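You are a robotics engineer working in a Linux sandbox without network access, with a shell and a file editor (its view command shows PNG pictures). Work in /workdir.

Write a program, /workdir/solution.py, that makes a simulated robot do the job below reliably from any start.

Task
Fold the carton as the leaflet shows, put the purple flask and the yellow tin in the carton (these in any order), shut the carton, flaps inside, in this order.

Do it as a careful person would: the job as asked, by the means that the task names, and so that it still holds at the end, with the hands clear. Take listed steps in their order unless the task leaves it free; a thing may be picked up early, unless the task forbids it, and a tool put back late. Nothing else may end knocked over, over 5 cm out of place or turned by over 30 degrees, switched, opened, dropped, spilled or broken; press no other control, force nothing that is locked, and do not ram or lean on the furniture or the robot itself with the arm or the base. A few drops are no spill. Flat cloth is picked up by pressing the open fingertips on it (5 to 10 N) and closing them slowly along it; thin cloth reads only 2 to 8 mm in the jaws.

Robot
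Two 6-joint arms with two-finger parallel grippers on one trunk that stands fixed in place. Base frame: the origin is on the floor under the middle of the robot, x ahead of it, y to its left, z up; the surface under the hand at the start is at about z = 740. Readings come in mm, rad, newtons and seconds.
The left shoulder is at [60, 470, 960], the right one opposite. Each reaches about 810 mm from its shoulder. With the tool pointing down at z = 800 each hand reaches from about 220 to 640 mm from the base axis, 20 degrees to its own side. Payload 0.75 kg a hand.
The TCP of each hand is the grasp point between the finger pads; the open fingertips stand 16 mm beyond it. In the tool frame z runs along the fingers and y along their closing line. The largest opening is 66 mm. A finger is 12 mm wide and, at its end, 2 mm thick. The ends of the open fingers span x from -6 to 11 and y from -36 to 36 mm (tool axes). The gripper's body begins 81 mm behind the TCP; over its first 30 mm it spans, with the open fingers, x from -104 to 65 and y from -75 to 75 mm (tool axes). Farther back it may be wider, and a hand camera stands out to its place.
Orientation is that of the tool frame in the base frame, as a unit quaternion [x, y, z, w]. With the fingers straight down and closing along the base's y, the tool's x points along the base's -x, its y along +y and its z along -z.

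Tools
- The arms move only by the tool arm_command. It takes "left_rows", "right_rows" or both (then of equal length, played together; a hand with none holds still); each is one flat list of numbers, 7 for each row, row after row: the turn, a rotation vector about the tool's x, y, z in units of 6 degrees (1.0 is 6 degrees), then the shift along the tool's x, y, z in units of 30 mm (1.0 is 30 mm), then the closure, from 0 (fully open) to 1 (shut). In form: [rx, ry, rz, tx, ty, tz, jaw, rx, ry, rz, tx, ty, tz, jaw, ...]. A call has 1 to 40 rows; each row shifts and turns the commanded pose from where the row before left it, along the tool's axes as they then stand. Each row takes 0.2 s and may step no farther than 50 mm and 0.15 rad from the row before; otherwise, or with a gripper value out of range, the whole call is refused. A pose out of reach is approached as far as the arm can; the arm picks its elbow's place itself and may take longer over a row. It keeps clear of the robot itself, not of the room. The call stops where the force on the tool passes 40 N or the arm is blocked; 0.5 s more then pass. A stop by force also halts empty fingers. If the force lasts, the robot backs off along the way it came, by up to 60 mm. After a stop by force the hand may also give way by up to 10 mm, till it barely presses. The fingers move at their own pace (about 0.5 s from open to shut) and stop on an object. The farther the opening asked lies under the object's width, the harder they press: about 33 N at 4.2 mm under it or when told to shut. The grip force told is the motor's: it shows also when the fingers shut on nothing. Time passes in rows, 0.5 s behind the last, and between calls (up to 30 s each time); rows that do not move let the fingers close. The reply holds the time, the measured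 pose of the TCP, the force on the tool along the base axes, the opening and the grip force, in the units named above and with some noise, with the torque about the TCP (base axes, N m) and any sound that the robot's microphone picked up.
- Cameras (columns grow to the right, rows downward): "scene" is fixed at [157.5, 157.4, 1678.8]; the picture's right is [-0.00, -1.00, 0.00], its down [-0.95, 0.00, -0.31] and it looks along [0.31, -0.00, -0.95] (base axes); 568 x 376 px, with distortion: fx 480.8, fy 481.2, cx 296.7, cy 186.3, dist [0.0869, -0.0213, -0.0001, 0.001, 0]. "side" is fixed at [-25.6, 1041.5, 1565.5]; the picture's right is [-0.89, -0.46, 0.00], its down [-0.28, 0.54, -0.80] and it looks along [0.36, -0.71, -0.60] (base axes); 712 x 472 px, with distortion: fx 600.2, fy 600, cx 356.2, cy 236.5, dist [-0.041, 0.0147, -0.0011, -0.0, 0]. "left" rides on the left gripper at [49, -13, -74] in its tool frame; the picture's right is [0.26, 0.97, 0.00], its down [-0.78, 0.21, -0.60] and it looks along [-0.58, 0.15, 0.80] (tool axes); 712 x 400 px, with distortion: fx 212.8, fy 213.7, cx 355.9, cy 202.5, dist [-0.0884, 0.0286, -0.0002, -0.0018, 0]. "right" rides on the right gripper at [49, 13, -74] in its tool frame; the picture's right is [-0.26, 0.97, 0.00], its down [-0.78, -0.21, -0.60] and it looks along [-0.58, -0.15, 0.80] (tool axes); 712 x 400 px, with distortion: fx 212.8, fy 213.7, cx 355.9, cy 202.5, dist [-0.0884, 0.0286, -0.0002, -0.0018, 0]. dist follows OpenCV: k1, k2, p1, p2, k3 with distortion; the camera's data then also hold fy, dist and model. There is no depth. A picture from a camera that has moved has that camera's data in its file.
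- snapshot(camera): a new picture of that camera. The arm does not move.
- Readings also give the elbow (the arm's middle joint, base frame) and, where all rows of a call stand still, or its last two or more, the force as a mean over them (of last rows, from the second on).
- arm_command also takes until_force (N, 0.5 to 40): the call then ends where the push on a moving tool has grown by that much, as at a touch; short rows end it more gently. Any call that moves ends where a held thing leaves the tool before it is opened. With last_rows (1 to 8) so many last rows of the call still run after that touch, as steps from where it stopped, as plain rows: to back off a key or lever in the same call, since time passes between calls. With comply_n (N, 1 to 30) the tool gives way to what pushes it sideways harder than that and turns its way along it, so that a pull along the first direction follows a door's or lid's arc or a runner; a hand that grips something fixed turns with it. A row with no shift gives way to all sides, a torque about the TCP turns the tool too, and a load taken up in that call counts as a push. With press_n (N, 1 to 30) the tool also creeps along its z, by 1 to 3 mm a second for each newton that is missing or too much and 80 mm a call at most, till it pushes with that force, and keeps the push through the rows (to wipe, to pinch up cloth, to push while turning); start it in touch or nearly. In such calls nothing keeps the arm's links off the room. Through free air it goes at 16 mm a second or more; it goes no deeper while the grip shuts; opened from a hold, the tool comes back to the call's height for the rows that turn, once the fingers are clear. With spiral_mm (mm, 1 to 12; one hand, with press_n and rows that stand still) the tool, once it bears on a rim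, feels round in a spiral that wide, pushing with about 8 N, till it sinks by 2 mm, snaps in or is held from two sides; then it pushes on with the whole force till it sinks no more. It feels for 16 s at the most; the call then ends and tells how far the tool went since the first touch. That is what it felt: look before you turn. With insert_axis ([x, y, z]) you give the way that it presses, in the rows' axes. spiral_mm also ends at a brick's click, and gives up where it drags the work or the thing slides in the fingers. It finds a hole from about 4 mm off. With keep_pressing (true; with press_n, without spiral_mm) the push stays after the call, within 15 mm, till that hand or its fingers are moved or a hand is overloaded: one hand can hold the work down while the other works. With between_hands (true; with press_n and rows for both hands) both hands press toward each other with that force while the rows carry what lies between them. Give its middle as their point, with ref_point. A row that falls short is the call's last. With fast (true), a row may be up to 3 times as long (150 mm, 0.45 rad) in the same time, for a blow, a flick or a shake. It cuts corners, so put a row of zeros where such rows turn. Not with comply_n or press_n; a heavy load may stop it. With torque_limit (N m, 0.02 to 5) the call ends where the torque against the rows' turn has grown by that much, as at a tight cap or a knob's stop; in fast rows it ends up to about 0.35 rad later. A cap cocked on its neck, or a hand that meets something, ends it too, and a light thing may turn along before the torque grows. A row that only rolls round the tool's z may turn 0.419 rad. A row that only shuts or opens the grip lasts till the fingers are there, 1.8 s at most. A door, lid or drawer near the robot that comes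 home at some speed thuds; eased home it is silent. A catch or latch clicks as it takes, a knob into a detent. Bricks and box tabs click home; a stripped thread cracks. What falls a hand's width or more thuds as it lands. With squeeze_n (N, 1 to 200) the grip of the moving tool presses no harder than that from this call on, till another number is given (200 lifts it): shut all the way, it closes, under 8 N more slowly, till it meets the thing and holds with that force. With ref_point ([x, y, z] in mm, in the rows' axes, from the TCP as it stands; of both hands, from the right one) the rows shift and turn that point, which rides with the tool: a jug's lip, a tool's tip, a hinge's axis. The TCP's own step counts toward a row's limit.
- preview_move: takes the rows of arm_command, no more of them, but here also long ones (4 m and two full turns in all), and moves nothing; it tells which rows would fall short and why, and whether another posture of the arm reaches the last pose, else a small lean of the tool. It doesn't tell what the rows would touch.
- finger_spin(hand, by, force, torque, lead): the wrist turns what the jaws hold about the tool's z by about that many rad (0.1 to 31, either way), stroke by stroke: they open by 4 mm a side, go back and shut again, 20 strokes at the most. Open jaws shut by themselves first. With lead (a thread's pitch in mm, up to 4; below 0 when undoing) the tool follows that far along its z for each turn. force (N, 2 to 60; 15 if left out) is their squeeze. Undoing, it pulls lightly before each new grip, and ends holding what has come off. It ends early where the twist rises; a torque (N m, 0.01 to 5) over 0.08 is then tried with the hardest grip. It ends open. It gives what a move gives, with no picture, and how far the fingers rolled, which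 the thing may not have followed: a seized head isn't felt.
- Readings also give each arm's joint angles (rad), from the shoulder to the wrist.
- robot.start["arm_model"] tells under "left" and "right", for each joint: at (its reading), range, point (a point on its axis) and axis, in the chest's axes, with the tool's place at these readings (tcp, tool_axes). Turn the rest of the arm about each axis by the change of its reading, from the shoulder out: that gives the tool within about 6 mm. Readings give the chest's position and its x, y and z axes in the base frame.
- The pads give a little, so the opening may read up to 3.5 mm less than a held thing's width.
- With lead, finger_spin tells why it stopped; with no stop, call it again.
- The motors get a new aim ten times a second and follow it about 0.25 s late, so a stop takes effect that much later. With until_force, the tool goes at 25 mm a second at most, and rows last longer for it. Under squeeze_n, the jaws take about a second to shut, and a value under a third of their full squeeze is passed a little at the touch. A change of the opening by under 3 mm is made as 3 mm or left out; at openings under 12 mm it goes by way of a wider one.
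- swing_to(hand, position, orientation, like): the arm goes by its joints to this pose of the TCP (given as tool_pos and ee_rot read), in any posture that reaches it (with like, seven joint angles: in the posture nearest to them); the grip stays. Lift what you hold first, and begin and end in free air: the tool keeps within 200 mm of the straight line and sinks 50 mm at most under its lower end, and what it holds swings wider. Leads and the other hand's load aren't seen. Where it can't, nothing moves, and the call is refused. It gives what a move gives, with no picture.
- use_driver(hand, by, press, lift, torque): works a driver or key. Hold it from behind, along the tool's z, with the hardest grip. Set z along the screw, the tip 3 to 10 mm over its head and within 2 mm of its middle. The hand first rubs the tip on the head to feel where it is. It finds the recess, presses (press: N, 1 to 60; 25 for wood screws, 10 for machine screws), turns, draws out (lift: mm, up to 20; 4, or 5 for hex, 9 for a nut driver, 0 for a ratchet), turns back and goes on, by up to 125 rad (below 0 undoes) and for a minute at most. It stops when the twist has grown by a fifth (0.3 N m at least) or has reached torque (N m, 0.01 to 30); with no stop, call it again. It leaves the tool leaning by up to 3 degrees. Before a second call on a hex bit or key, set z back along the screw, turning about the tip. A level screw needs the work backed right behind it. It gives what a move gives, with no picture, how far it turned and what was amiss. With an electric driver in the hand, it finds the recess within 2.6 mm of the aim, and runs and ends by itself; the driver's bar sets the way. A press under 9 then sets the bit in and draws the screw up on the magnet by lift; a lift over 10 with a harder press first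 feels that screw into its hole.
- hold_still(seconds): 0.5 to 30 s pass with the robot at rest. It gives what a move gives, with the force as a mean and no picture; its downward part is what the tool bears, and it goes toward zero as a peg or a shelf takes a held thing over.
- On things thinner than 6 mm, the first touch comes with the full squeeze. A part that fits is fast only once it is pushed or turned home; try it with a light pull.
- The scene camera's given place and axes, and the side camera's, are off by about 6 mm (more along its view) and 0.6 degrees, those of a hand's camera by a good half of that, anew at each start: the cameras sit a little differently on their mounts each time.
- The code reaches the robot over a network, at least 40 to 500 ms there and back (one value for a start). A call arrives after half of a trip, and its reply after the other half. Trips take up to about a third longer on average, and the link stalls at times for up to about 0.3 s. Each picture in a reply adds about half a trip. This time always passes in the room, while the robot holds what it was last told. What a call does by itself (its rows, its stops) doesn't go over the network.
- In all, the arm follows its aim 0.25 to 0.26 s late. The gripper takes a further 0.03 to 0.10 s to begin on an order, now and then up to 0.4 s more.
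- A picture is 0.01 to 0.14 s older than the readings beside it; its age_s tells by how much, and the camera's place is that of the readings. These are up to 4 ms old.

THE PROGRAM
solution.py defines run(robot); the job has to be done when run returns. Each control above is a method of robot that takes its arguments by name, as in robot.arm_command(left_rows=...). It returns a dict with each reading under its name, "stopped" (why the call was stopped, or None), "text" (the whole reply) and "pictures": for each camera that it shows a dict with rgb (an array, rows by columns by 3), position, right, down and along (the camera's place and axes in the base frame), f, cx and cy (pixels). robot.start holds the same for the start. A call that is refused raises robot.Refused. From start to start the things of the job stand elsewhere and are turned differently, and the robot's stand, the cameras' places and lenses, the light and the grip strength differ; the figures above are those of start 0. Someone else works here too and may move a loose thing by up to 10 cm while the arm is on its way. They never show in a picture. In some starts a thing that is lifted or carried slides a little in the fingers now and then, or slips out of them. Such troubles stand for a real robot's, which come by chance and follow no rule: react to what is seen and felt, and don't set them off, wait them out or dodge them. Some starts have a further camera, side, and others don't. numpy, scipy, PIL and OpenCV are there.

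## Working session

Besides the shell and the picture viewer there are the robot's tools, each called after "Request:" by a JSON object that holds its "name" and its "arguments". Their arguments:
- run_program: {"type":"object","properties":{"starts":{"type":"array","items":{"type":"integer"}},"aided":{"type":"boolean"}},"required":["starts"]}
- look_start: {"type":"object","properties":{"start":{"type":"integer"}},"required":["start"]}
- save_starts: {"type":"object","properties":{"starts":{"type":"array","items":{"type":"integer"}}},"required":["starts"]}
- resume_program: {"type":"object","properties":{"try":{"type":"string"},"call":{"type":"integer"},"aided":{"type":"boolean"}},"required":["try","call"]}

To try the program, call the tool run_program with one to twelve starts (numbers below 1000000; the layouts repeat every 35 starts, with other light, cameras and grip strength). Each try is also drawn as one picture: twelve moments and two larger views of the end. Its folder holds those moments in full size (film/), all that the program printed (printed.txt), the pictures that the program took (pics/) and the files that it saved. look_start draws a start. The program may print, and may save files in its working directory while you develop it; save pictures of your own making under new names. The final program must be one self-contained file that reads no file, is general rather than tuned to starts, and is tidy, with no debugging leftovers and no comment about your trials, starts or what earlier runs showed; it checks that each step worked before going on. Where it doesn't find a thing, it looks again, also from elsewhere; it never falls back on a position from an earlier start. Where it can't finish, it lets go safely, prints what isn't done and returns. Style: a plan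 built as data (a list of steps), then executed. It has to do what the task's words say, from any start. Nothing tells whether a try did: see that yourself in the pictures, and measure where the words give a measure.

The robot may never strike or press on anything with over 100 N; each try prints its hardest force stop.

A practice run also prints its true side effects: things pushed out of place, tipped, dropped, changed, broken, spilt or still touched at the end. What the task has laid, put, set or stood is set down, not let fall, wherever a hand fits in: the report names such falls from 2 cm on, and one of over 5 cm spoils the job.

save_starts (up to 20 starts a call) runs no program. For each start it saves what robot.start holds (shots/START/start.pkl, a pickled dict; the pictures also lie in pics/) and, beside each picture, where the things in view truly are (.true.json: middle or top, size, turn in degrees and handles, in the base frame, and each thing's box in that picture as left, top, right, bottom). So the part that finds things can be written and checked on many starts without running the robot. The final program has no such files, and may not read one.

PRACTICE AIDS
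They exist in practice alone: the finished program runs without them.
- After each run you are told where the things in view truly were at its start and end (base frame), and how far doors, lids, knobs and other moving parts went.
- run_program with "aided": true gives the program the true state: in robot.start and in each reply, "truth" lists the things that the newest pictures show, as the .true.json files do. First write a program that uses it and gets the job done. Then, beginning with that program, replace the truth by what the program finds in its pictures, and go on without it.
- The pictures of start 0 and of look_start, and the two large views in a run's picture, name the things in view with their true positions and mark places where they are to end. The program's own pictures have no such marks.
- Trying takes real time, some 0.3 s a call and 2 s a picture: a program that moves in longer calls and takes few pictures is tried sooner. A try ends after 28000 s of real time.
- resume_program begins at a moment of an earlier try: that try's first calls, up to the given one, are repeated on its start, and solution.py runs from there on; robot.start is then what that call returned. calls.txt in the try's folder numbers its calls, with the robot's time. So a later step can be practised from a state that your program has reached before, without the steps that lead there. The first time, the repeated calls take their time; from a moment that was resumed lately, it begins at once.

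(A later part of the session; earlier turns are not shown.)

```bash
cd /workdir && cat src/5_eyes.py src/6_hands.py
```

```text
# ---------------------------------------------------------------- keeping track of things

SLACK = np.radians([.2, .2, .25, .35, .3, .7])
CORNER = np.array([7.3, OPENING / 2, 16])

# One picture of the flat blank: the joints, and the camera's pose in the carton's frame with its covariance.
Sighting = namedtuple('Sighting', 'arm q view p R covariance')


def eye_jacobian(arm, q):
    _, R, J = arm.pose(q)
    return np.vstack([J[:3] + np.cross(J[3:].T, R @ arm.mount[0]).T, J[3:]])


def finger_corners(arm, views):
    """Where a corner of each open fingertip lies in this hand's pictures."""
    background, lens = np.max([view.rgb[..., 1] for view in views], 0), views[0].placed(*arm.given_mount)
    found = []
    for mirror in ([1, 1, 1], [1, -1, 1]):
        corner, *edges = lens.project((CORNER + [[0, 0, 0], [-5, 0, 0], [1, 1.5, -5]]) * mirror)
        uv = corner + np.dstack(np.meshgrid(*[np.arange(-32, 32, .25)] * 2))
        patch = sample(background, uv)
        _, labels, stats, _ = cv2.connectedComponentsWithStats((patch < np.percentile(patch, [2, 70]).mean()).astype(np.uint8))
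        finger = uv[labels == 1 + stats[1:, cv2.CC_STAT_AREA].argmax()]
        found.append(finger[(finger @ sum(unit(corner - edge) for edge in edges)).argmax()])
    return np.array(found)


def calibrate(arms, sightings, guess):
    """Finds the joints' offsets, the cameras' mounts and the blank's place that best explain the sightings."""
    doubt = np.r_[np.tile(np.r_[np.radians([1.2, .8, .8, 2.5, 1.2, 2.5]), [3.5] * 3, [.006] * 3], 2), 15, 15, 1.5]
    views = {arm: [s.view for s in sightings if s.arm is arm] for arm in arms}
    corners = {arm: finger_corners(arm, views[arm]) for arm in arms}
    bent, weights = [s.q + FLEX * s.arm.chain.weight(s.q) for s in sightings], []
    for s in sightings:
        J = eye_jacobian(s.arm, s.q) * SLACK * .6
        weights.append(np.linalg.inv(np.linalg.cholesky(.3 * s.covariance + J @ J.T + np.diag([.2] * 3 + [.001] * 3) ** 2)))

    def adopt(z):
        x = z * doubt
        for arm, own in zip(arms, x[:24].reshape(2, 12)):
            arm.calibrated = arm.offset = own[:6]
            arm.mount = arm.given_mount[0] + own[6:9], spun(own[9:]) @ arm.given_mount[1]
        return guess.moved(*x[24:])

    def misses(z):
        frame, parts = adopt(z), [z]
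        for s, q, weight in zip(sightings, bent, weights):
            p, R = s.arm.chain.forward(q + s.arm.offset)[:2]
            turn = cv2.Rodrigues(R @ s.arm.mount[1].T @ s.R @ frame.R.T)[0].ravel()
            parts.append(weight @ np.r_[p + R @ s.arm.mount[0] - frame(s.p), turn])
        for arm in arms:
            seen = views[arm][0].placed(*arm.mount).project(CORNER * [[1, 1, 1], [1, -1, 1]])
            parts.append((seen - corners[arm]).ravel() / .6)
        return np.concatenate(parts)

    best = least_squares(misses, np.zeros(len(doubt)), loss='soft_l1', f_scale=2)
    expect(np.median(abs(best.fun)) < 1.5, 'the pictures of the blank do not agree')
    return adopt(best.x)


class Eyes:
    """Knows where the carton and the things for it are, how far its creases are bent and where the table is free."""

    def __init__(self, rig):
        self.rig, self.twist = rig, np.zeros(6)
        self.carton, self.tin, self.flask = Thing('carton', blank()), Thing('yellow tin', TIN), Thing('purple flask', FLASK)
        self.room = Map((150, 750), (-500, 560), 4)
        self.free = np.zeros(self.room.size, bool)

    def fixed_view(self, camera='scene'):
        view = View(self.rig.picture(camera))
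        return view.placed(*view.twisted(self.twist)) if camera == 'scene' else view

    def hand_view(self, arm):
        picture = self.rig.picture(arm.name)
        eye, axes = View.given(picture)
        R = axes.T @ arm.given_mount[1]
        arm.q, arm.offset = arm.chain.inverse(eye - R @ arm.given_mount[0], R, arm.q)[0], arm.calibrated
        p, R, _ = arm.pose(arm.q)
        fingers = [p + ((FINGER + arm.opening / 2 * Y) * [1, s, 1]) @ R.T for s in (1, -1)]
        return View(picture, (p + R @ arm.mount[0], arm.mount[1] @ R.T), fingers)

    def spot(self, view, thing, guess=Frame(450, 0), span=300):
        """Looks for a thing within span of the guess, however it is turned, and tells whether it is there."""
        round_ = thing is self.tin
        frame, score = search(view, thing, guess, span, [0] if round_ else range(0, 360, 6))
        frame, score = search(view, thing, frame, 8, [0] if round_ else np.arange(-5, 5.1, 1))
        if score > .5:
            thing.frame = frame
        return score > .5

    def sight(self, arm):
        """Takes the camera's pose from a picture of the flat blank, if that shows it well."""
        view, doubt = self.hand_view(arm), np.diag([15] * 3 + [.07] * 3)
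        frame = search(view, self.carton, self.carton.frame, 40, range(-8, 9, 2))[0]
        found = fit(view, self.carton, frame, doubt, np.zeros(3), steps=(6, 6, 4, 3, 2, 1, 1, .5, .5))
        if found.agreed > 50 and found.denied < .1 * found.agreed:
            p, R = view.twisted(found.twist)
            return Sighting(arm, arm.q, view, frame.local(p), R @ frame.R, doubt @ found.covariance @ doubt)

    def follow(self, view, camera_doubt, unsure=()):
        """Brings the carton's place up to date from a view; gives the fit, or None if the view does not show it."""
        bent = {name: 3 for name, angle in self.carton.angles.items() if angle and name not in unsure}
        frame = self.carton.frame
        for _ in range(5):
            found = fit(view, self.carton, frame, camera_doubt, np.array([5, 5, 2]), bent, unsure, (4, 3, 2, 1, 1, .5))
            frame, shift = found.frame, frame.off(found.frame)[0]
            if shift < 2.5:
                break
        if found.agreed > 20 and found.denied < .25 * found.agreed and frame.off(self.carton.frame)[0] < 25:
            self.carton.frame = frame
            return found

    def look(self, arm, *unsure):
        """Finds the carton with a hand's camera, and so also where that hand is; gives the view."""
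        view = self.hand_view(arm)
        found = self.follow(view, eye_jacobian(arm, arm.q) * SLACK, unsure)
        expect(found, f'the {arm.name} camera does not show the carton')
        arm.offset = arm.calibrated + found.shift * SLACK
        return view.placed(*view.twisted(found.twist))

    def measure(self, view, name, low=0, high=135):
        """Finds how far a crease is bent."""
        self.carton.angles[name] = best_angle(view, self.carton, name, np.arange(low, high + 1, 1.5))
        return self.carton.angles[name]

    def chart(self, view):
        """Adds the bare table that this view shows to the free room, with what the job's own things cover."""
        bare = view.table.copy()
        for thing in (self.carton, self.tin, self.flask):
            bare |= grown(thing.draw(view.project(thing.frame(thing.shape()[:2])), view.size), 5) > 0
        seen = sample(bare, view.project(self.room.points())) > .5
        self.free |= grown(1 - grown(seen, 1), 1) == 0


# ---------------------------------------------------------------- what the hands can do

class Crease(namedtuple('Crease', 'name point out width stiff curl', defaults=(4.5, 0))):
    """A point of a crease and the panel beyond it; stiff is the push at its edge per 100 degrees, curl a strip between."""

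    def axes(self, angle):
        return self.out * cos(angle) + Z * sin(angle), Z * cos(angle) - self.out * sin(angle)

    def outside(self, angle, reach):
        """The point of the panel's outer face that far from the crease."""
        along, across = self.axes(angle)
        return self.point + Z * HALF + self.curl * self.axes(angle / 2)[0] + along * reach - across * HALF


class Hands:
    """Moves that the job's steps are made of."""

    def __init__(self, robot):
        self.rig = Rig(robot)
        self.eyes = Eyes(self.rig)
        self.left, self.right = self.rig.arms
        self.angles = self.eyes.carton.angles

    @property
    def frame(self):
        return self.eyes.carton.frame

    def other(self, arm):
        return self.right if arm is self.left else self.left

    def nearer(self, P):
        return self.left if P[1] > 0 else self.right

    def rise(self, arm, height):
        if arm.wrench.any():
            arm.to(force=[0, 0, 0])
        P = arm.wish()
        if P[2] < TABLE + height - 5:
            arm.to(np.r_[P[:2], TABLE + height], step=15)

    def park(self, *arms):
        """Takes the hands, one after the other, up and out to their own sides."""
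        for arm in arms:
            P = np.array([330, arm.side * 470, TABLE + 230])
            if np.linalg.norm(arm.wish() - P) > 30:
                self.rig.align()
                self.rise(arm, 120)
                arm.swing(P, attitude(X, 0, -X))
        self.rig.align()

    def views(self):
        """Views of the whole work place, for as long as they are asked for: the fixed cameras', then the hands'."""
        self.park(*self.rig.arms)
        for camera in ('scene', 'side'):
            if camera in self.rig.robot.start['pictures']:
                yield self.eyes.fixed_view(camera)
        for x in (330, 440):
            for arm in self.rig.arms:
                arm.swing(np.array([x, arm.side * 90, TABLE + 230]), attitude(X, 18, -X))
                arm.wait(2)
                view = self.eyes.hand_view(arm)
                self.park(arm)
                yield view

    def find(self, *things):
        for view in self.views():
            things = [thing for thing in things if not self.eyes.spot(view, thing)]
            if not things:
                return view
        raise Trouble(f'the {things[0].name} is not to be seen')

    def hover(self, spot, camera=None):
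        """Brings the nearer hand's camera over a spot of the carton, the other hand being parked."""
        arm = self.nearer(self.frame(*spot, 0))
        camera = arm.side * Y if camera is None else camera
        self.rig.align()
        self.rise(arm, 120)
        arm.swing(self.frame(*spot, 135), self.frame.R @ attitude(-camera, 10, camera))
        arm.wait(2)
        return arm

    def inspect(self, spot, names, camera=None, high=135):
        """Looks how far these creases are bent; the hands must be off the carton."""
        self.park(self.other(self.nearer(self.frame(*spot, 0))))
        arm = self.hover(spot, camera)
        view = self.eyes.look(arm, *names)
        self.park(arm)
        return [self.eyes.measure(view, name, high=high) for name in names]

    def hold(self, arm, spot, tilt=45, gap=OPENING, press=20):
        """Presses both fingertips on the carton, coming from the arm's own side."""
        R = attitude(-arm.side * Y, tilt, arm.side * Y)
        arm.swing(self.frame(*spot, 110), rot(Z, np.clip(self.frame.yaw, -6, 6)) @ R, [8, 0, 16], gap)
        arm.to(self.frame(*spot, 50))
        arm.wait(2)
        self.eyes.look(arm)
        arm.to(self.frame(*spot, 15), rot(Z, np.clip(self.frame.yaw, -6, 6)) @ R)
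        arm.to(self.frame(*spot, THICK), step=4)
        arm.to(force=-press * Z)
        self.rig.align()

    def prise(self, arm, c, camera, peak):
        """Lifts a flat panel a little: one finger pins the card, the other squeezes the edge and the hand rolls."""
        f, out = self.frame, self.frame.R @ c.out
        edge = f(c.outside(0, c.width))

        def hand(roll, gap, way):
            R = f.R @ attitude(c.out, roll, camera)
            return R, fingertip(R, way, gap), gap

        arm.to(edge + 5 * out + 8 * Z, *hand(-5, OPENING, out))
        arm.to(edge + 5 * out, step=4)
        arm.to(force=-4 * Z)
        arm.to(edge, force=-4 * Z - 4 * out, step=2)
        arm.to(force=-18 * Z - 4 * out)
        for k in range(1, 9):
            arm.to(edge, *hand(-5 + .8 * k, OPENING - 3.2 * k, out))
            arm.wait(2)
            self.rig.play(squeeze_n=11)
            gripped = arm.opening > arm.gap + 2.5
            if gripped:
                break
        if gripped:
            pin, lead = c.outside(0, c.width - arm.opening) + Z * THICK, .8 * k - 2.8
            arm.clench = arm.opening - 10
            for angle in range(0, peak + 1, 6):
                v = c.outside(angle, c.width) - pin
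                roll = math.degrees(math.atan2(v[2], v @ c.out)) + .4 * (angle == 0) + lead
                arm.to(f(pin), *hand(roll, np.linalg.norm(v), -out), force=-20 * Z - 8 * out, rows=2)
            arm.wait(10)
            self.rig.play()
            gripped = arm.opening > arm.clench + 1.5
        arm.clench = OPENING
        arm.to(gap=OPENING, force=-6 * Z, rows=3)
        arm.to(edge + 5 * out + (4 + c.width * sin(peak)) * Z, force=[0, 0, 0], tip=hand(0, OPENING, out)[1])
        arm.to(edge + 6 * out + 25 * Z, *hand(-5, OPENING, out))
        arm.wait(2)
        self.rig.play(squeeze_n=200)
        return gripped

    def lift_edge(self, arm, c, camera, peak=30):
        """Comes to a panel's edge and sees to it that a fingertip fits under it."""
        R = self.frame.R @ attitude(c.out, -5, camera)
        arm.swing(self.frame(c.outside(0, c.width + 6) + 100 * Z), R, fingertip(R, self.frame.R @ c.out))
        arm.to(self.frame(c.outside(0, c.width + 6) + 25 * Z))
        arm.wait(2)
        self.eyes.look(arm)
        for _ in range(3):
            if self.angles[c.name] > 8:
                return
            if self.prise(arm, c, camera, peak):
                self.angles[c.name] = .63 * (peak - 12)
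            self.eyes.look(arm)
        expect(self.angles[c.name] > 8, f'the edge of the {c.name} does not come up')

    def sweep(self, arm, c, hand, first, last):
        """Carries a raised panel from one angle to another with a fingertip that comes from under its edge."""
        f, most = self.frame, c.width / 2 - 6
        for angle in np.linspace(first, last, int(abs(last - first) / 7) + 2):
            along, across = c.axes(angle)
            depth = np.interp(angle, [45, 80], [min(c.outside(first, c.width)[2], most), most])
            P = c.outside(angle, c.width) - depth * (Z + c.out * .17 if angle < 80 else along)
            force = c.stiff * angle / 100 * across - np.interp(angle, [10, 40, 75], [5, 4, 0]) * along
            arm.to(f(P), *hand(angle), force=f.R @ force * (last > first), step=6)

    def overbend(self, arm, c, hand, peak):
        """Bends a raised panel so far past its place, and so long, that it springs back to that place."""
        f, holder, first = self.frame, self.other(arm), min(self.angles[c.name], 60)
        holder.to(force=-20 * Z + 3 * f.R @ c.out)
        arm.to(f(c.outside(0, c.width + 6) + 8 * Z), *hand(first))
        arm.to(f(c.outside(0, c.width + 4) + Z), step=3)
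        self.sweep(arm, c, hand, first, peak)
        self.rig.pause(5)
        self.sweep(arm, c, hand, peak, .55 * peak)
        arm.to(arm.wish() + f.R @ c.out * 6)
        self.rise(arm, 70)
        holder.to(force=-20 * Z)
        self.angles[c.name] = .63 * (peak - 12)
        self.rig.play()

    def open_hand(self, c, camera):
        """For sweep: the outer of the open fingers pushes, the other one stands over the carton."""
        def hand(angle):
            R = self.frame.R @ rot(np.cross(camera, Z), np.interp(angle, [15, 70], [0, 15])) @ attitude(-c.out, 6, camera)
            return R, fingertip(R, self.frame.R @ c.out), OPENING
        return hand

    def shut_hand(self, arm, c, camera):
        """For sweep: the shut fingers push from outside. The hand is first turned that way."""
        def hand(angle):
            R = self.frame.R @ attitude(-c.out, np.interp(angle, [30, 100], [30, 40]), camera)
            return R, fingertip(R, -self.frame.R @ c.out, 6), 3
        arm.to(self.frame(c.outside(0, c.width + 12) + 45 * Z))
        arm.swing(self.frame(c.outside(0, c.width + 12) + 40 * Z), *hand(0))
        return hand

    def turn_ear(self, arm, s, peak):
        """Bends the ear at this arm's end of a side wall (s: 1 for the far one) with a fingertip on its outside."""
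        t = arm.side

        def pose(angle, wide=0):
            R = self.frame.R @ rot(Y, 6 * (s < 0)) @ attitude(-t * Y, 18, -t * Y)
            pivot = np.array([s * np.interp(angle, [90, 130], [86, 82]), t * 71, 22])
            along, across = t * Y * cos(angle) - s * X * sin(angle), -t * Y * sin(angle) - s * X * cos(angle)
            P = pivot + along * (34 - .105 * angle) - across * 7.4 + s * X * (2.5 + wide)
            gap = np.interp(angle, [112, 140], [94, 82.4]) - s * P[0] if angle > 90 else 20 + angle / 9
            return self.frame(P), R, fingertip(R, -s * self.frame.R[:, 0], gap), gap

        _, *hand = pose(0, 12)
        arm.swing(self.frame(55 * s, 105 * t, 95), *hand)
        arm.wait(2)
        self.eyes.look(arm)
        arm.to(pose(0, 12)[0] + 40 * Z)
        arm.to(*pose(0, 12), step=12)
        for angle in np.linspace(0, peak, 16):
            arm.to(*pose(angle))
        self.rig.pause(5)
        for angle in (140, 125, 112, 112, 95, 85):
            arm.to(*pose(angle))
        self.rise(arm, 80)
```

```bash
cd /workdir && sed -n 1,270p src/7_job.py
```

```text
# ---------------------------------------------------------------- the job

# Where the carton may lie for some steps: how near to the robot, the areas that must be free (X from and to, Y from and
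# to), and where wrists pass (the arm's side, 0 for the nearer one; X; Y; how far from its shoulder it may be there).
Station = namedtuple('Station', 'nearest areas wrists')
LID_AREAS = [(-70, 85, 0, 283), (-70, 110, 119, 245)]
FOR_FAR_SIDE = Station(295, LID_AREAS + [(-70, 122, -160, 120), (120, 150, -45, 45)], [(0, 109, 25, 555)])
FOR_EARS = Station(358, LID_AREAS + [(-70, 122, -160, 120), (-135, -70, -40, 40)],
                   [(0, 6, 25, 555), (1, 98, 172, 572), (-1, 98, -172, 572), (1, 0, 138, 555), (-1, 0, -138, 555)])
FOR_FRONT = Station(278, LID_AREAS + [(-70, 85, -175, 0), (-45, 45, -215, -175)], [(-1, 0, 2, 565), (1, 0, 66, 555)])
FOR_LID = Station(350, LID_AREAS + [(-70, 85, -80, 0), (-120, 135, 175, 215), (-45, 45, 283, 400)],
                  [(1, 96, 195, 555), (1, 30, 88, 570), (1, 130, 153, 566), (-1, 0, -4, 555)])

SIDES = {'far': 1, 'near': -1}
BACK = Crease('back', 74 * Y, Y, 38)
GRIP = np.array([2.5, 0, 8])
WIDTH = {'yellow tin': 53, 'purple flask': 42}
BERTH = {'yellow tin': (-27, 27), 'purple flask': (30, 0)}

# Poses for calibration, by the left arm: the fingertips' place from the blank's middle, the lean, the camera's side.
POSES = [((0, 60, 140), X, 15, -X), ((-30, 90, 80), -Y, 35, -X), ((40, 40, 70), Y, 20, -X), ((60, 0, 90), X - Y, 30, Y - X),
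         ((10, -40, 70), -Y, 38, Y), ((50, 70, 80), X, 20, Y), ((-30, 20, 110), -X, 10, Y), ((-10, 110, 90), X, 0, -X),
         ((-30, 60, 90), X, 0, -Y), ((50, 10, 70), X, 25, -Y), ((0, 100, 70), -Y, 18, -Y)]


def on_lid(back, slope, reach, inward=0.0):
    """A point by the lid, that far from its crease, when the back wall and the lid make these angles with the table."""
    along, across = BACK.axes(slope)
    return BACK.point + Z * HALF + BACK.width * BACK.axes(back)[0] + reach * along + inward * across


def on_flap(back, slope, flap, reach, inward=0.0):
    along, across = BACK.axes(slope + flap)
    return on_lid(back, slope, 138) + reach * along + inward * across


class Job(Hands):
    """The steps. Each takes the work as it finds it, and raises Trouble unless it sees that it has done its part."""

    def __init__(self, robot):
        super().__init__(robot)
        self.lead = dict.fromkeys(self.angles, 0.0)

    def survey(self):
        self.rig.anchor()
        self.find(self.eyes.carton, self.eyes.tin, self.eyes.flask)

    def calibrate(self):
        """Learns from pictures of the blank where the hands and the cameras really are."""
        eyes, sightings = self.eyes, []

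        def from_above():
            view = eyes.fixed_view()
            return view, fit(view, eyes.carton, self.frame, np.zeros((6, 6)), np.array([20, 20, 3]), steps=(1, 1, .5, .5))

        before = from_above()[1].frame
        for arm in self.rig.arms:
            mirror = np.array([1, arm.side, 1])
            for place, toward, tilt, camera in POSES:
                R, P = attitude(toward * mirror, tilt, camera * mirror), self.frame(0, 50, 0) + place * mirror
                P[0] = np.clip(P[0], 290, 440)
                while arm.stretch(P, R) > 560:
                    P += [-2, arm.side * 4, 0]
                if arm.posture(P - R @ TIP, R) is not None:
                    arm.swing(P, R)
                    arm.wait(2)
                    sightings.append(eyes.sight(arm))
            self.park(arm)
            expect(sum(1 for s in sightings if s and s.arm is arm) > 4, f'the {arm.name} camera sees too little of the blank')
        view, after = from_above()
        expect(max(before.off(after.frame)) < 2, 'the blank has been moved')
        eyes.carton.frame = calibrate(self.rig.arms, [s for s in sightings if s], self.frame)
        eyes.twist = eyes.twist + fit(view, eyes.carton, self.frame, np.diag([8] * 3 + [.012] * 3), np.zeros(3)).twist

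    def site(self, station, now):
        """The best place for the carton at a station, or the present one if that will do."""
        room = self.eyes.room
        cost = np.maximum(station.nearest - room.x, 0.0)
        for side, dx, dy, reach in station.wrists:
            own = side or np.where(room.y > 0, 1, -1)
            x, y = self.left.chain.point[1, :2]
            cost += np.maximum(np.hypot(room.x + dx - x, room.y + (dy if side else own * dy) - own * y) - reach, 0)
        own = Map((-152, 156), (-400, 404), room.pitch)
        stencil = own.cover(station.areas, Frame(0, 0)).astype(np.float32) * room.pitch ** 2 / 200
        cost += cv2.filter2D(1.0 - self.eyes.free, -1, stencil, borderType=cv2.BORDER_REPLICATE)
        ease = cv2.GaussianBlur(cost, (0, 0), 1.6) + .02 * room.x + .004 * np.hypot(room.x - now.x, room.y - now.y)
        best = np.unravel_index(ease.argmin(), room.size)
        if abs(now.yaw) < 3 and sample(cost, room.cells(now.origin[None]))[0] < cost[best] + 4:
            return now
        return Frame(float(room.x[best]), float(room.y[best]))

    def work_zone(self, stations):
        """The room that the carton and the fingers will take up at these stations and between them."""
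        room, carton, frame = self.eyes.room, self.eyes.carton, self.frame
        zone = np.zeros(room.size, bool)
        for station in stations:
            target = self.site(station, frame)
            zone |= room.cover(station.areas, target)
            for share in np.linspace(0, 1, 8):
                zone |= carton.draw(room.cells(frame.toward(target, share)(carton.shape()[:2])), room.size) > 0
            frame = target
        return zone

    def make_room(self, *stations):
        """Sets the tin and the flask aside where they are in the way."""
        eyes = self.eyes
        for _ in range(4):
            eyes.chart(self.find(eyes.carton, eyes.tin, eyes.flask))
            zone = self.work_zone(stations)
            clear = eyes.room.clearance(zone)
            gaps = {item: sample(clear, eyes.room.cells(item.frame(item.shape()[0]))).min() for item in (eyes.tin, eyes.flask)}
            item = min(gaps, key=gaps.get)
            if gaps[item] > 6:
                return
            self.set_aside(item, zone)
        raise Trouble(f'the {item.name} stays in the way')

    def set_aside(self, item, zone):
        """Carries a thing to the nearest free spot from which the same hand can later take it to the carton."""
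        room, other = self.eyes.room, self.eyes.flask if item is self.eyes.tin else self.eyes.tin
        taken = other.draw(room.cells(other.frame(other.shape()[:2])), room.size)
        clear = np.minimum(room.clearance(zone | ~self.eyes.free), room.clearance(taken > 0) - 20)
        if item is self.eyes.flask:
            clear = cv2.erode(clear, np.ones((1, 70 // room.pitch)))
        spots = {}
        for arm in self.rig.arms:
            stretch = arm.stretch(room.points(), attitude(-arm.side * Y, 24, arm.side * Y))
            cost = np.maximum(WIDTH[item.name] / 2 + 18 - clear, 0) + np.maximum(stretch - 560, 0) + np.maximum(300 - room.x, 0)
            cost += .02 * np.hypot(room.x - item.frame.x, room.y - item.frame.y)
            spots[arm] = room.points(13).reshape(-1, 3)[cost.argmin()], 3 * cost.min()
        arm, tilt = self.pick_up(item, spots, 48)
        passed = np.linspace(item.frame.origin, spots[arm][0]) - other.frame.origin
        height = 10 if np.linalg.norm(passed, axis=1).min() > 120 else 34
        self.carry(arm, tilt, item, [arm.wish() + height * Z, spots[arm][0] + height * Z, spots[arm][0]])

    def grasps(self, item, targets, steepest):
        """The ways (arm, heading, tilt) to take a thing and to set it down at that arm's target, the easiest first."""
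        other, found = self.eyes.flask if item is self.eyes.tin else self.eyes.tin, []
        P, rim = item.frame(0, 0, 13), other.frame(other.shape()[1])
        skews = [(turn, 0) for turn in range(0, 360, 15)] if item is self.eyes.tin else [
            (end + skew, abs(skew)) for end in (0, 180) for skew in (0, -11, 11, -22, 22)]
        for arm, (target, cost) in targets.items():
            for turn, skew in skews:
                way = rot(Z, item.frame.yaw + turn) @ Y
                for tilt in range(12, steepest + 1, 6):
                    R, there = attitude(way, tilt, -way), attitude(-arm.side * Y, tilt, arm.side * Y)
                    low = [P + 40 * R[:, 1], P - 40 * R[:, 1]] + [P - 105 * way] * (tilt > 30)
                    crowded = min(np.linalg.norm((rim - point)[:, :2], axis=1).min() for point in low) < 18
                    if max(arm.stretch(P, R), np.max(arm.stretch(target, there))) < 572:
                        found.append((cost + tilt + 1.5 * skew + 60 * crowded + 8 * arm.side * way[1], arm, way, tilt, R))
        return ((arm, way, tilt) for _, arm, way, tilt, R in sorted(found, key=lambda grasp: grasp[0])
                if arm.posture(P - R @ GRIP, R) is not None)

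    def pick_up(self, item, targets, steepest):
        """Takes hold of a thing after a look from close by; gives the arm and the hand's tilt."""
        arm, way, tilt = next(self.grasps(item, targets, steepest), (None,) * 3)
        expect(arm, f'the {item.name} is out of reach')
        R, planned = attitude(way, tilt, -way), item.frame
        arm.swing(planned(0, 0, 130) - 50 * way, R, GRIP)
        arm.to(planned(0, 0, 13) - 75 * R[:, 2])
        arm.wait(2)
        expect(self.eyes.spot(self.eyes.hand_view(arm), item, planned, 110), f'the {item.name} has gone')
        shift, turn = planned.off(item.frame)
        expect(shift < 20 and (item is self.eyes.tin or turn < 15), f'the {item.name} has been moved')
        R = R if item is self.eyes.tin else rot(Z, item.frame.yaw - planned.yaw) @ R
        arm.to(item.frame(0, 0, 13) - 40 * R[:, 2], R)
        arm.to(item.frame(0, 0, 13), step=8)
        arm.wait(1)
        arm.to(gap=WIDTH[item.name], rows=4)
        arm.clench = 0
        arm.wait(3)
        self.rig.play()
        expect(abs(arm.opening - WIDTH[item.name] + 1) < 5, f'the {item.name} is not in the fingers')
        return arm, tilt

    def carry(self, arm, tilt, item, path):
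        """Takes the held thing along a path, turning it along the carton on the second leg, and sets it down."""
        start = arm.wish()
        try:
            arm.to(path[0], step=8)
            arm.to(path[1], attitude(-arm.side * Y, tilt, arm.side * Y))
            for P in path[2:-1]:
                arm.to(P)
            arm.to(path[-1] + 6 * Z, step=10)
            arm.to(path[-1], force=-2 * Z, step=3)
            self.rig.play(carrying=True)
            expect(arm.opening > WIDTH[item.name] - 6, f'the {item.name} has slipped out')
        except Trouble:
            self.rig.anchor()
            if arm.opening > WIDTH[item.name] - 6:
                self.rise(arm, 13 + 46)
                arm.to(start + 46 * Z)
                arm.to(start, step=8)
                self.rig.play(carrying=True)
            raise
        arm.clench = OPENING
        arm.to(gap=WIDTH[item.name] + 9, rows=3)
        arm.wait(2)
        self.rise(arm, 70)
        self.park(arm)

    def slide(self, station):
        """Slides and turns the carton to a station, under the fingertips of both hands."""
        walled = self.angles['front'] > 45
        for _ in range(4):
            goal, spots = self.site(station, self.frame), {}
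            if goal is self.frame:
                return
            for arm, y in ((self.left, 200), (self.right, 20 if walled else -135)):
                spots[arm] = np.clip(360 - (self.frame(0, y, 0) + goal(0, y, 0))[0] / 2, -55, 55) * (not walled), y
                self.hold(arm, spots[arm], tilt=26 if walled else 34, gap=12, press=10)
            start = before = self.frame
            shift, turn = start.off(goal)
            for share in np.linspace(0, 1, int(shift / 6 + turn / 2) + 3)[1:]:
                after = start.toward(goal, share)
                for arm, spot in spots.items():
                    arm.to(after(*spot, THICK), force=2.5 * unit(after(*spot, 0) - before(*spot, 0)) - 10 * Z)
                self.rig.align()
                before = after
            for arm in spots:
                arm.wait(2)
                self.rise(arm, 100)
                arm.wait(2)
            self.eyes.carton.frame = goal
            self.eyes.look(self.left)
            self.park(*self.rig.arms)
        raise Trouble('the carton does not slide to its place')

    def judge(self, spot, names, least, most, camera=None):
        """Checks that these creases rest between two angles; the next try goes farther or less far if not."""
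        for name, angle in zip(names, self.inspect(spot, names, camera)):
            if angle > 45 and not least <= angle <= most:
                self.lead[name] = np.clip(self.lead[name] + (least + most) / 2 - angle, -12, 12)
        for name in names:
            expect(least <= self.angles[name] <= most, f'the {name} rests at {self.angles[name]:.0f} degrees')

    def fold_side(self, where):
        s, arm = SIDES[where], self.nearer(self.frame.origin)
        c, camera = Crease(where + ' side', np.array([81.5 * s, 25 * arm.side, 0]), s * X, 38), -arm.side * Y
        self.park(arm)
        self.hold(self.other(arm), (-20 * s, -25 * arm.side))
        self.lift_edge(arm, c, camera)
        self.overbend(arm, c, self.open_hand(c, camera), 143 + self.lead[c.name])
        self.angles.update({f'{where} {end} ear': -6 for end in ('front', 'back')})
        self.park(arm)
        self.judge((0, 0), [c.name], 77, 100)

    def fold_ears(self, end):
        arm, names = self.left if end == 'back' else self.right, [f'{where} {end} ear' for where in SIDES]
        self.park(arm)
        self.hold(self.other(arm), (0, -5 * arm.side), tilt=40, gap=54)
        for name, s in zip(names, SIDES.values()):
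            if self.angles[name] < 75:
                self.turn_ear(arm, s, 153 + self.lead[name])
                self.angles[name] = 87
        self.park(arm)
        self.judge((0, 71 * arm.side), names, 75, 102)

    def curl_front(self):
        """Bends the inner wall and the strip that will be the front wall's top."""
        arm, c = self.right, Crease('inner', -112 * Y, -Y, 35, 2.8, 7)
        self.park(self.left)
        self.lift_edge(arm, c, -X, 48)
        hand = self.shut_hand(arm, c, -X)
        self.hold(self.left, (0, -78), gap=30)
        self.eyes.look(arm, 'top')
        self.angles['inner'] = 15
        self.overbend(arm, c, hand, 135)
```

```bash
cd /workdir && sed -n 271,513p src/7_job.py; cat src/8_plan.py
```

```text
        self.angles.update(top=63, inner=15)
        self.park(arm, self.left)
        self.inspect((0, -110), ['top', 'inner'], -X)
        expect(self.angles['top'] + self.angles['inner'] > 55, 'the inner wall has not come up')

    def close_front(self):
        """Raises the front wall with one finger while the other rolls the inner wall over the ears."""
        arm, wall = self.right, Crease('front', -74 * Y, -Y, 38)

        def hand(tilt, gap):
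            R = self.frame.R @ attitude(Y, tilt, -X)
            return R, fingertip(R, -self.frame.R[:, 1], gap), gap

        self.hold(self.left, (0, 40), gap=18)
        arm.swing(self.frame(0, -175, 110), *hand(40, OPENING))
        arm.to(self.frame(0, -165, 45))
        arm.wait(2)
        self.eyes.look(arm)
        f, self.rig.clicks = self.frame, 0
        arm.to(f(0, -130, 10), *hand(40, OPENING))
        arm.to(f(0, -120, 1), step=4)
        arm.to(f(0, -107, 1), force=f.R @ [0, 2, 0], step=4)
        for angle in range(20, 93, 8):
            depth = np.interp(angle, [20, 46], [12, 0])
            P = wall.outside(angle, np.interp(angle, [20, 46], [38, 26])) + depth * np.array([0, sin(44), -cos(44)])
            arm.to(f(P), *hand(np.interp(angle, [40, 92], [40, 58]), OPENING), force=f.R @ wall.axes(angle)[1] * angle / 15, step=5)
        arm.to(f(0, -75.4, 28), *hand(58, 44), rows=3)
        self.rig.play(squeeze_n=14)
        for height, tilt, gap, push, down in ((28, 44, 37, 5, 2), (28, 26, 31, 3, 7), (27, 10, 29, 3, 9), (22, 0, 29, 3, 9),
                                              (14, -3, 29, 4, 7), (6, -3, 29, 4, 3), (6, -3, 20, 3, 1), (6, -3, 14, 3, 1),
                                              (6, -3, 10, 3, 1)):
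            arm.to(f(0, -75.4 + min(tilt, 0) * .5, height), *hand(tilt, gap), force=f.R @ [0, push, -down], rows=4)
            self.rig.play(squeeze_n=200)
        arm.clench = 0
        arm.wait(6)
        self.rig.play()
        arm.clench = OPENING
        for gap in (14, 20, 30):
            arm.to(gap=gap, force=[0, 0, 0], rows=3)
            self.rig.play()
        arm.to(f(0, -85, 14))
        arm.to(f(0, -90, 70))
        self.angles.update(front=88, top=80, inner=95)
        self.park(arm, self.left)
        self.judge((0, -60), ['front'], 78, 100, -X)

    def lock_front(self):
        """Presses on the front wall's top till the tabs have clicked into their slots."""
        arm = self.right
        arm.swing(self.frame(0, -69, 100), self.frame.R @ attitude(Y, 10, -Y), TIP, 60)
        arm.wait(2)
        self.eyes.look(arm)
        arm.to(self.frame(0, -69, 48))
        arm.to(self.frame(0, -69, 42), step=3)
        for force in (5, 10, 15):
            if self.rig.clicks < 2:
                arm.to(force=-force * Z)
                arm.wait(3)
                self.rig.play()
        self.park(arm)
        expect(self.rig.clicks >= 2, 'the tabs have not clicked home')
        self.angles.update(front=89, top=85, inner=94)

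    def fold_wings(self):
        arm, names = self.left, [where + ' wing' for where in SIDES]
        self.park(arm)
        self.hold(self.right, (0, 130), gap=30)
        for name, s in zip(names, SIDES.values()):
            if self.angles[name] < 89:
                c = Crease(name, np.array([77 * s, 195, 0]), s * X, 29.5)
                self.lift_edge(arm, c, -Y)
                self.overbend(arm, c, self.open_hand(c, -Y), 156 + self.lead[name])
                self.angles[name] = 98
                arm.to(self.frame(100 * s, 270, 80))
        self.park(arm)
        self.judge((0, 190), names, 89, 125)

    def fold_flap(self):
        arm, c = self.left, Crease('flap', 250 * Y, Y, 30, 5)
        self.hold(self.right, (0, 130), gap=30)
        self.lift_edge(arm, c, -X)
        self.overbend(arm, c, self.shut_hand(arm, c, -X), 88 + self.lead['flap'])
        self.park(arm)
        self.judge((0, 230), ['flap'], 38, 66, -X)

    def loosen_back(self):
        """Pulls the lid up by its flap, so that it stays off the table for a finger to get under it."""
        arm, flap = self.left, self.angles['flap']

        def pose(back, slope, reach=25):
            return self.frame(on_flap(back, slope, flap, reach)), self.frame.R @ attitude(-Y, 90 - flap - slope, -X)

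        self.hold(self.right, (0, 0), gap=50)
        slope = self.angles['back'] + self.angles['lid']
        arm.swing(*pose(slope, slope, 110), [2.5, 0, 0], 26)
        arm.to(*pose(slope, slope, 65))
        arm.wait(2)
        self.eyes.look(arm)
        arm.to(*pose(slope, slope), step=10)
        arm.to(gap=0)
        arm.wait(4)
        self.rig.play()
        for slope in np.arange(slope + 4, 61, 4):
            arm.to(*pose(.8 * slope, slope), force=self.frame.R @ BACK.axes(slope)[0] * np.interp(slope, [0, 20], [2, 5]), step=10)
        self.rig.pause(3)
        for slope in range(56, 27, -4):
            arm.to(*pose(.95 * slope, slope), force=[0, 0, 0], step=10)
        arm.wait(2)
        self.rig.play()
        arm.to(gap=36)
        arm.wait(3)
        self.rig.play()
        arm.to(*pose(.95 * slope, slope, 75))
        self.angles['back'] = 19
        self.park(arm)
        self.judge((0, 120), ['back'], 12, 35, -X)

    def stowed(self, item):
        x, y, _ = abs(self.frame.local(item.frame(item.shape()[0]))).max(0)
        return x < 73 and y < 63

    def stow(self, name):
        """Carries a thing over the far wall and sets it on the carton's floor."""
        item = self.eyes.tin if name == 'yellow tin' else self.eyes.flask

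        def paths():
            return {arm: (self.frame([(130, 65 * arm.side, 46), (*BERTH[name], 46), (*BERTH[name], THICK)]) + 13 * Z, 0)
                    for arm in self.rig.arms}

        self.eyes.chart(self.find(self.eyes.carton, item))
        if not self.stowed(item):
            if not any(self.grasps(item, paths(), 24)):
                self.set_aside(item, self.work_zone([FOR_LID]))
                self.find(item)
            self.eyes.look(self.hover((0, 0)))
            self.park(*self.rig.arms)
            arm, tilt = self.pick_up(item, paths(), 24)
            self.carry(arm, tilt, item, [arm.wish() + 36 * Z, *paths()[arm][0]])
        arm = self.hover((0, 0))
        seen = self.eyes.spot(self.eyes.look(arm), item, self.frame, 70)
        self.park(arm)
        expect(seen and self.stowed(item), f'the {name} does not lie on the floor of the carton')

    def raise_lid(self):
        """The right hand holds the near wall while the left one pushes the lid over, nearly down."""
        left, right = self.rig.arms

        def pinch(back):
            R = self.frame.R @ attitude(Y, 42, -Y)
            return self.frame(-81.5, -22, 20) - back * R[:, 2], R

        right.swing(*pinch(130), TIP, 24)
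        right.to(*pinch(55))
        right.wait(2)
        self.eyes.look(right)
        right.to(*pinch(0), step=8)
        right.wait(2)
        self.rig.play()
        right.to(gap=0)
        right.wait(4)
        right.to(force=-6 * Z)
        left.swing(self.frame(0, 320, 140), self.frame.R @ attitude(-Y, 46, -X), TIP, 0)
        left.to(self.frame(0, 305, 70))
        left.wait(2)
        self.eyes.look(left)
        f = self.frame
        left.to(f(0, 285, 20))
        self.rig.play()
        for slope in range(14, 147, 6):
            lag = max(67 - slope, 0)
            left.to(f(on_lid(min(.85 * slope, 90), slope, 138 - 18 * cos(lag), -HALF - 2 - 18 * sin(lag))), step=14)
        self.rig.pause(4)
        right.to(force=[0, 0, 0])
        right.wait(1)
        self.rig.play()
        right.to(gap=24)
        right.wait(3)
        self.rig.play()
        right.to(*pinch(70), step=12)
        right.to(f(-60, -160, 70))
        self.rig.align()
        for slope in (152, 158, 162):
            left.to(f(on_lid(90, slope, 110, -HALF - 2)), force=-2 * Z, step=5)
        self.angles.update(back=90, lid=72)

    def tuck_flap(self):
        """The right hand bends the flap in and presses the lid down, the left one backing the carton."""
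        left, right = self.rig.arms

        def hand(tilt, way):
            R = self.frame.R @ attitude(Y, tilt, -X)
            return R, fingertip(R, way * self.frame.R[:, 1], 24), 24

        right.swing(self.frame(0, -140, 95), *hand(42, -1))
        right.wait(2)
        self.eyes.look(right, 'back')
        f, P = self.frame, on_flap(90, 162, self.angles['flap'], 19, -HALF)
        right.to(f(P + [0, -10, 20]), *hand(42, -1))
        right.to(f(P), step=4)
        right.wait(2)
        self.rig.align()
        left.to(force=[0, 0, 0])
        for y, z in ((0, 110), (95, 75), (88, 32)):
            left.to(f(0, y, z))
        left.to(f(0, 75.4, 32), step=3)
        left.wait(2)
        self.rig.play()
        for flap in (58, 66, 74, 82, 90, 98, 102):
            push = (flap - 52) * .07
            right.to(f(on_flap(90, 162, flap, 19, -HALF)), force=f.R @ [0, push, -1], step=4)
            left.to(force=f.R @ [0, -push, 0])
            self.rig.align()
        self.rig.play()
        for slope in (164, 166, 168, 170):
            right.to(f(on_flap(90, slope, 102, 19, -HALF)), step=3)
        self.rig.play()
        for slope, tilt in ((172, 30), (174, 20), (176, 10), (178, 5), (180, 0)):
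            right.to(f(on_lid(90, slope, 124, -HALF)), *hand(tilt, 1), force=[0, 0, -2 - (slope - 172) * .7], step=3)
            left.to(force=[0, 0, 0])
            self.rig.align()
        self.rig.pause(3)
        left.to(f(0, 100, 40))
        self.angles.update(back=88, lid=92, flap=88)
        self.park(left, right)

    def shut(self):
        self.raise_lid()
        self.tuck_flap()
        self.rig.pause(4)
        self.judge((0, -20), ['lid'], 86, 100)

    def let_go(self):
        """Frees both hands, wherever they are, and takes them away."""
        self.rig.anchor()
        for arm in self.rig.arms:
            arm.clench = OPENING
            arm.to(gap=min(arm.opening + 10, OPENING), rows=4)
        self.rig.play(squeeze_n=200)
        self.rig.align()
        for arm in self.rig.arms:
            self.rise(arm, 120)
        self.park(*self.rig.arms)
        self.rig.play()


# ---------------------------------------------------------------- the plan

Step = namedtuple('Step', 'name action arguments', defaults=((),))

PLAN = [
    Step('find the blank, the tin and the flask', Job.survey),
    Step('calibrate the hands and cameras', Job.calibrate),
    Step('make room for folding', Job.make_room, (FOR_FAR_SIDE, FOR_EARS, FOR_FRONT, FOR_LID)),
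    Step('slide the blank to where its far side is in reach', Job.slide, (FOR_FAR_SIDE,)),
    Step('fold up the far side', Job.fold_side, ('far',)),
    Step('slide the carton to where its near side is in reach', Job.slide, (FOR_EARS,)),
    Step('fold up the near side', Job.fold_side, ('near',)),
    Step('turn in the back ears', Job.fold_ears, ('back',)),
    Step('turn in the front ears', Job.fold_ears, ('front',)),
    Step('slide the carton to where its front is in reach', Job.slide, (FOR_FRONT,)),
    Step('bend the inner wall', Job.curl_front),
    Step('raise the front wall and roll it over the ears', Job.close_front),
    Step('lock the tabs', Job.lock_front),
    Step('make room for the lid', Job.make_room, (FOR_LID,)),
    Step('slide the carton to where its lid is in reach', Job.slide, (FOR_LID,)),
    Step("fold the lid's wings", Job.fold_wings),
    Step("fold the lid's flap", Job.fold_flap),
    Step('loosen the back crease', Job.loosen_back),
    Step('put the yellow tin in the carton', Job.stow, ('yellow tin',)),
    Step('put the purple flask in the carton', Job.stow, ('purple flask',)),
    Step('shut the carton, flaps inside', Job.shut),
]
TRIES = 4


def attempt(job, step):
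    """Does a step; after trouble it frees the hands, looks for the carton anew and tries again."""
    for tried in range(TRIES):
        try:
            if tried:
                job.let_go()
                job.find(job.eyes.carton)
            step.action(job, *step.arguments)
            job.rig.play()
            return True
        except (Trouble, job.rig.robot.Refused) as trouble:
            print(f'Trouble with "{step.name}": {trouble}')
    return False


def run(robot):
    job = Job(robot)
    for done, step in enumerate(PLAN):
        if not attempt(job, step):
            attempt(job, Step('let go', Job.let_go))
            print('Not done:', '; '.join(step.name for step in PLAN[done:]))
            return
    print('The carton is folded, filled and shut.')
```

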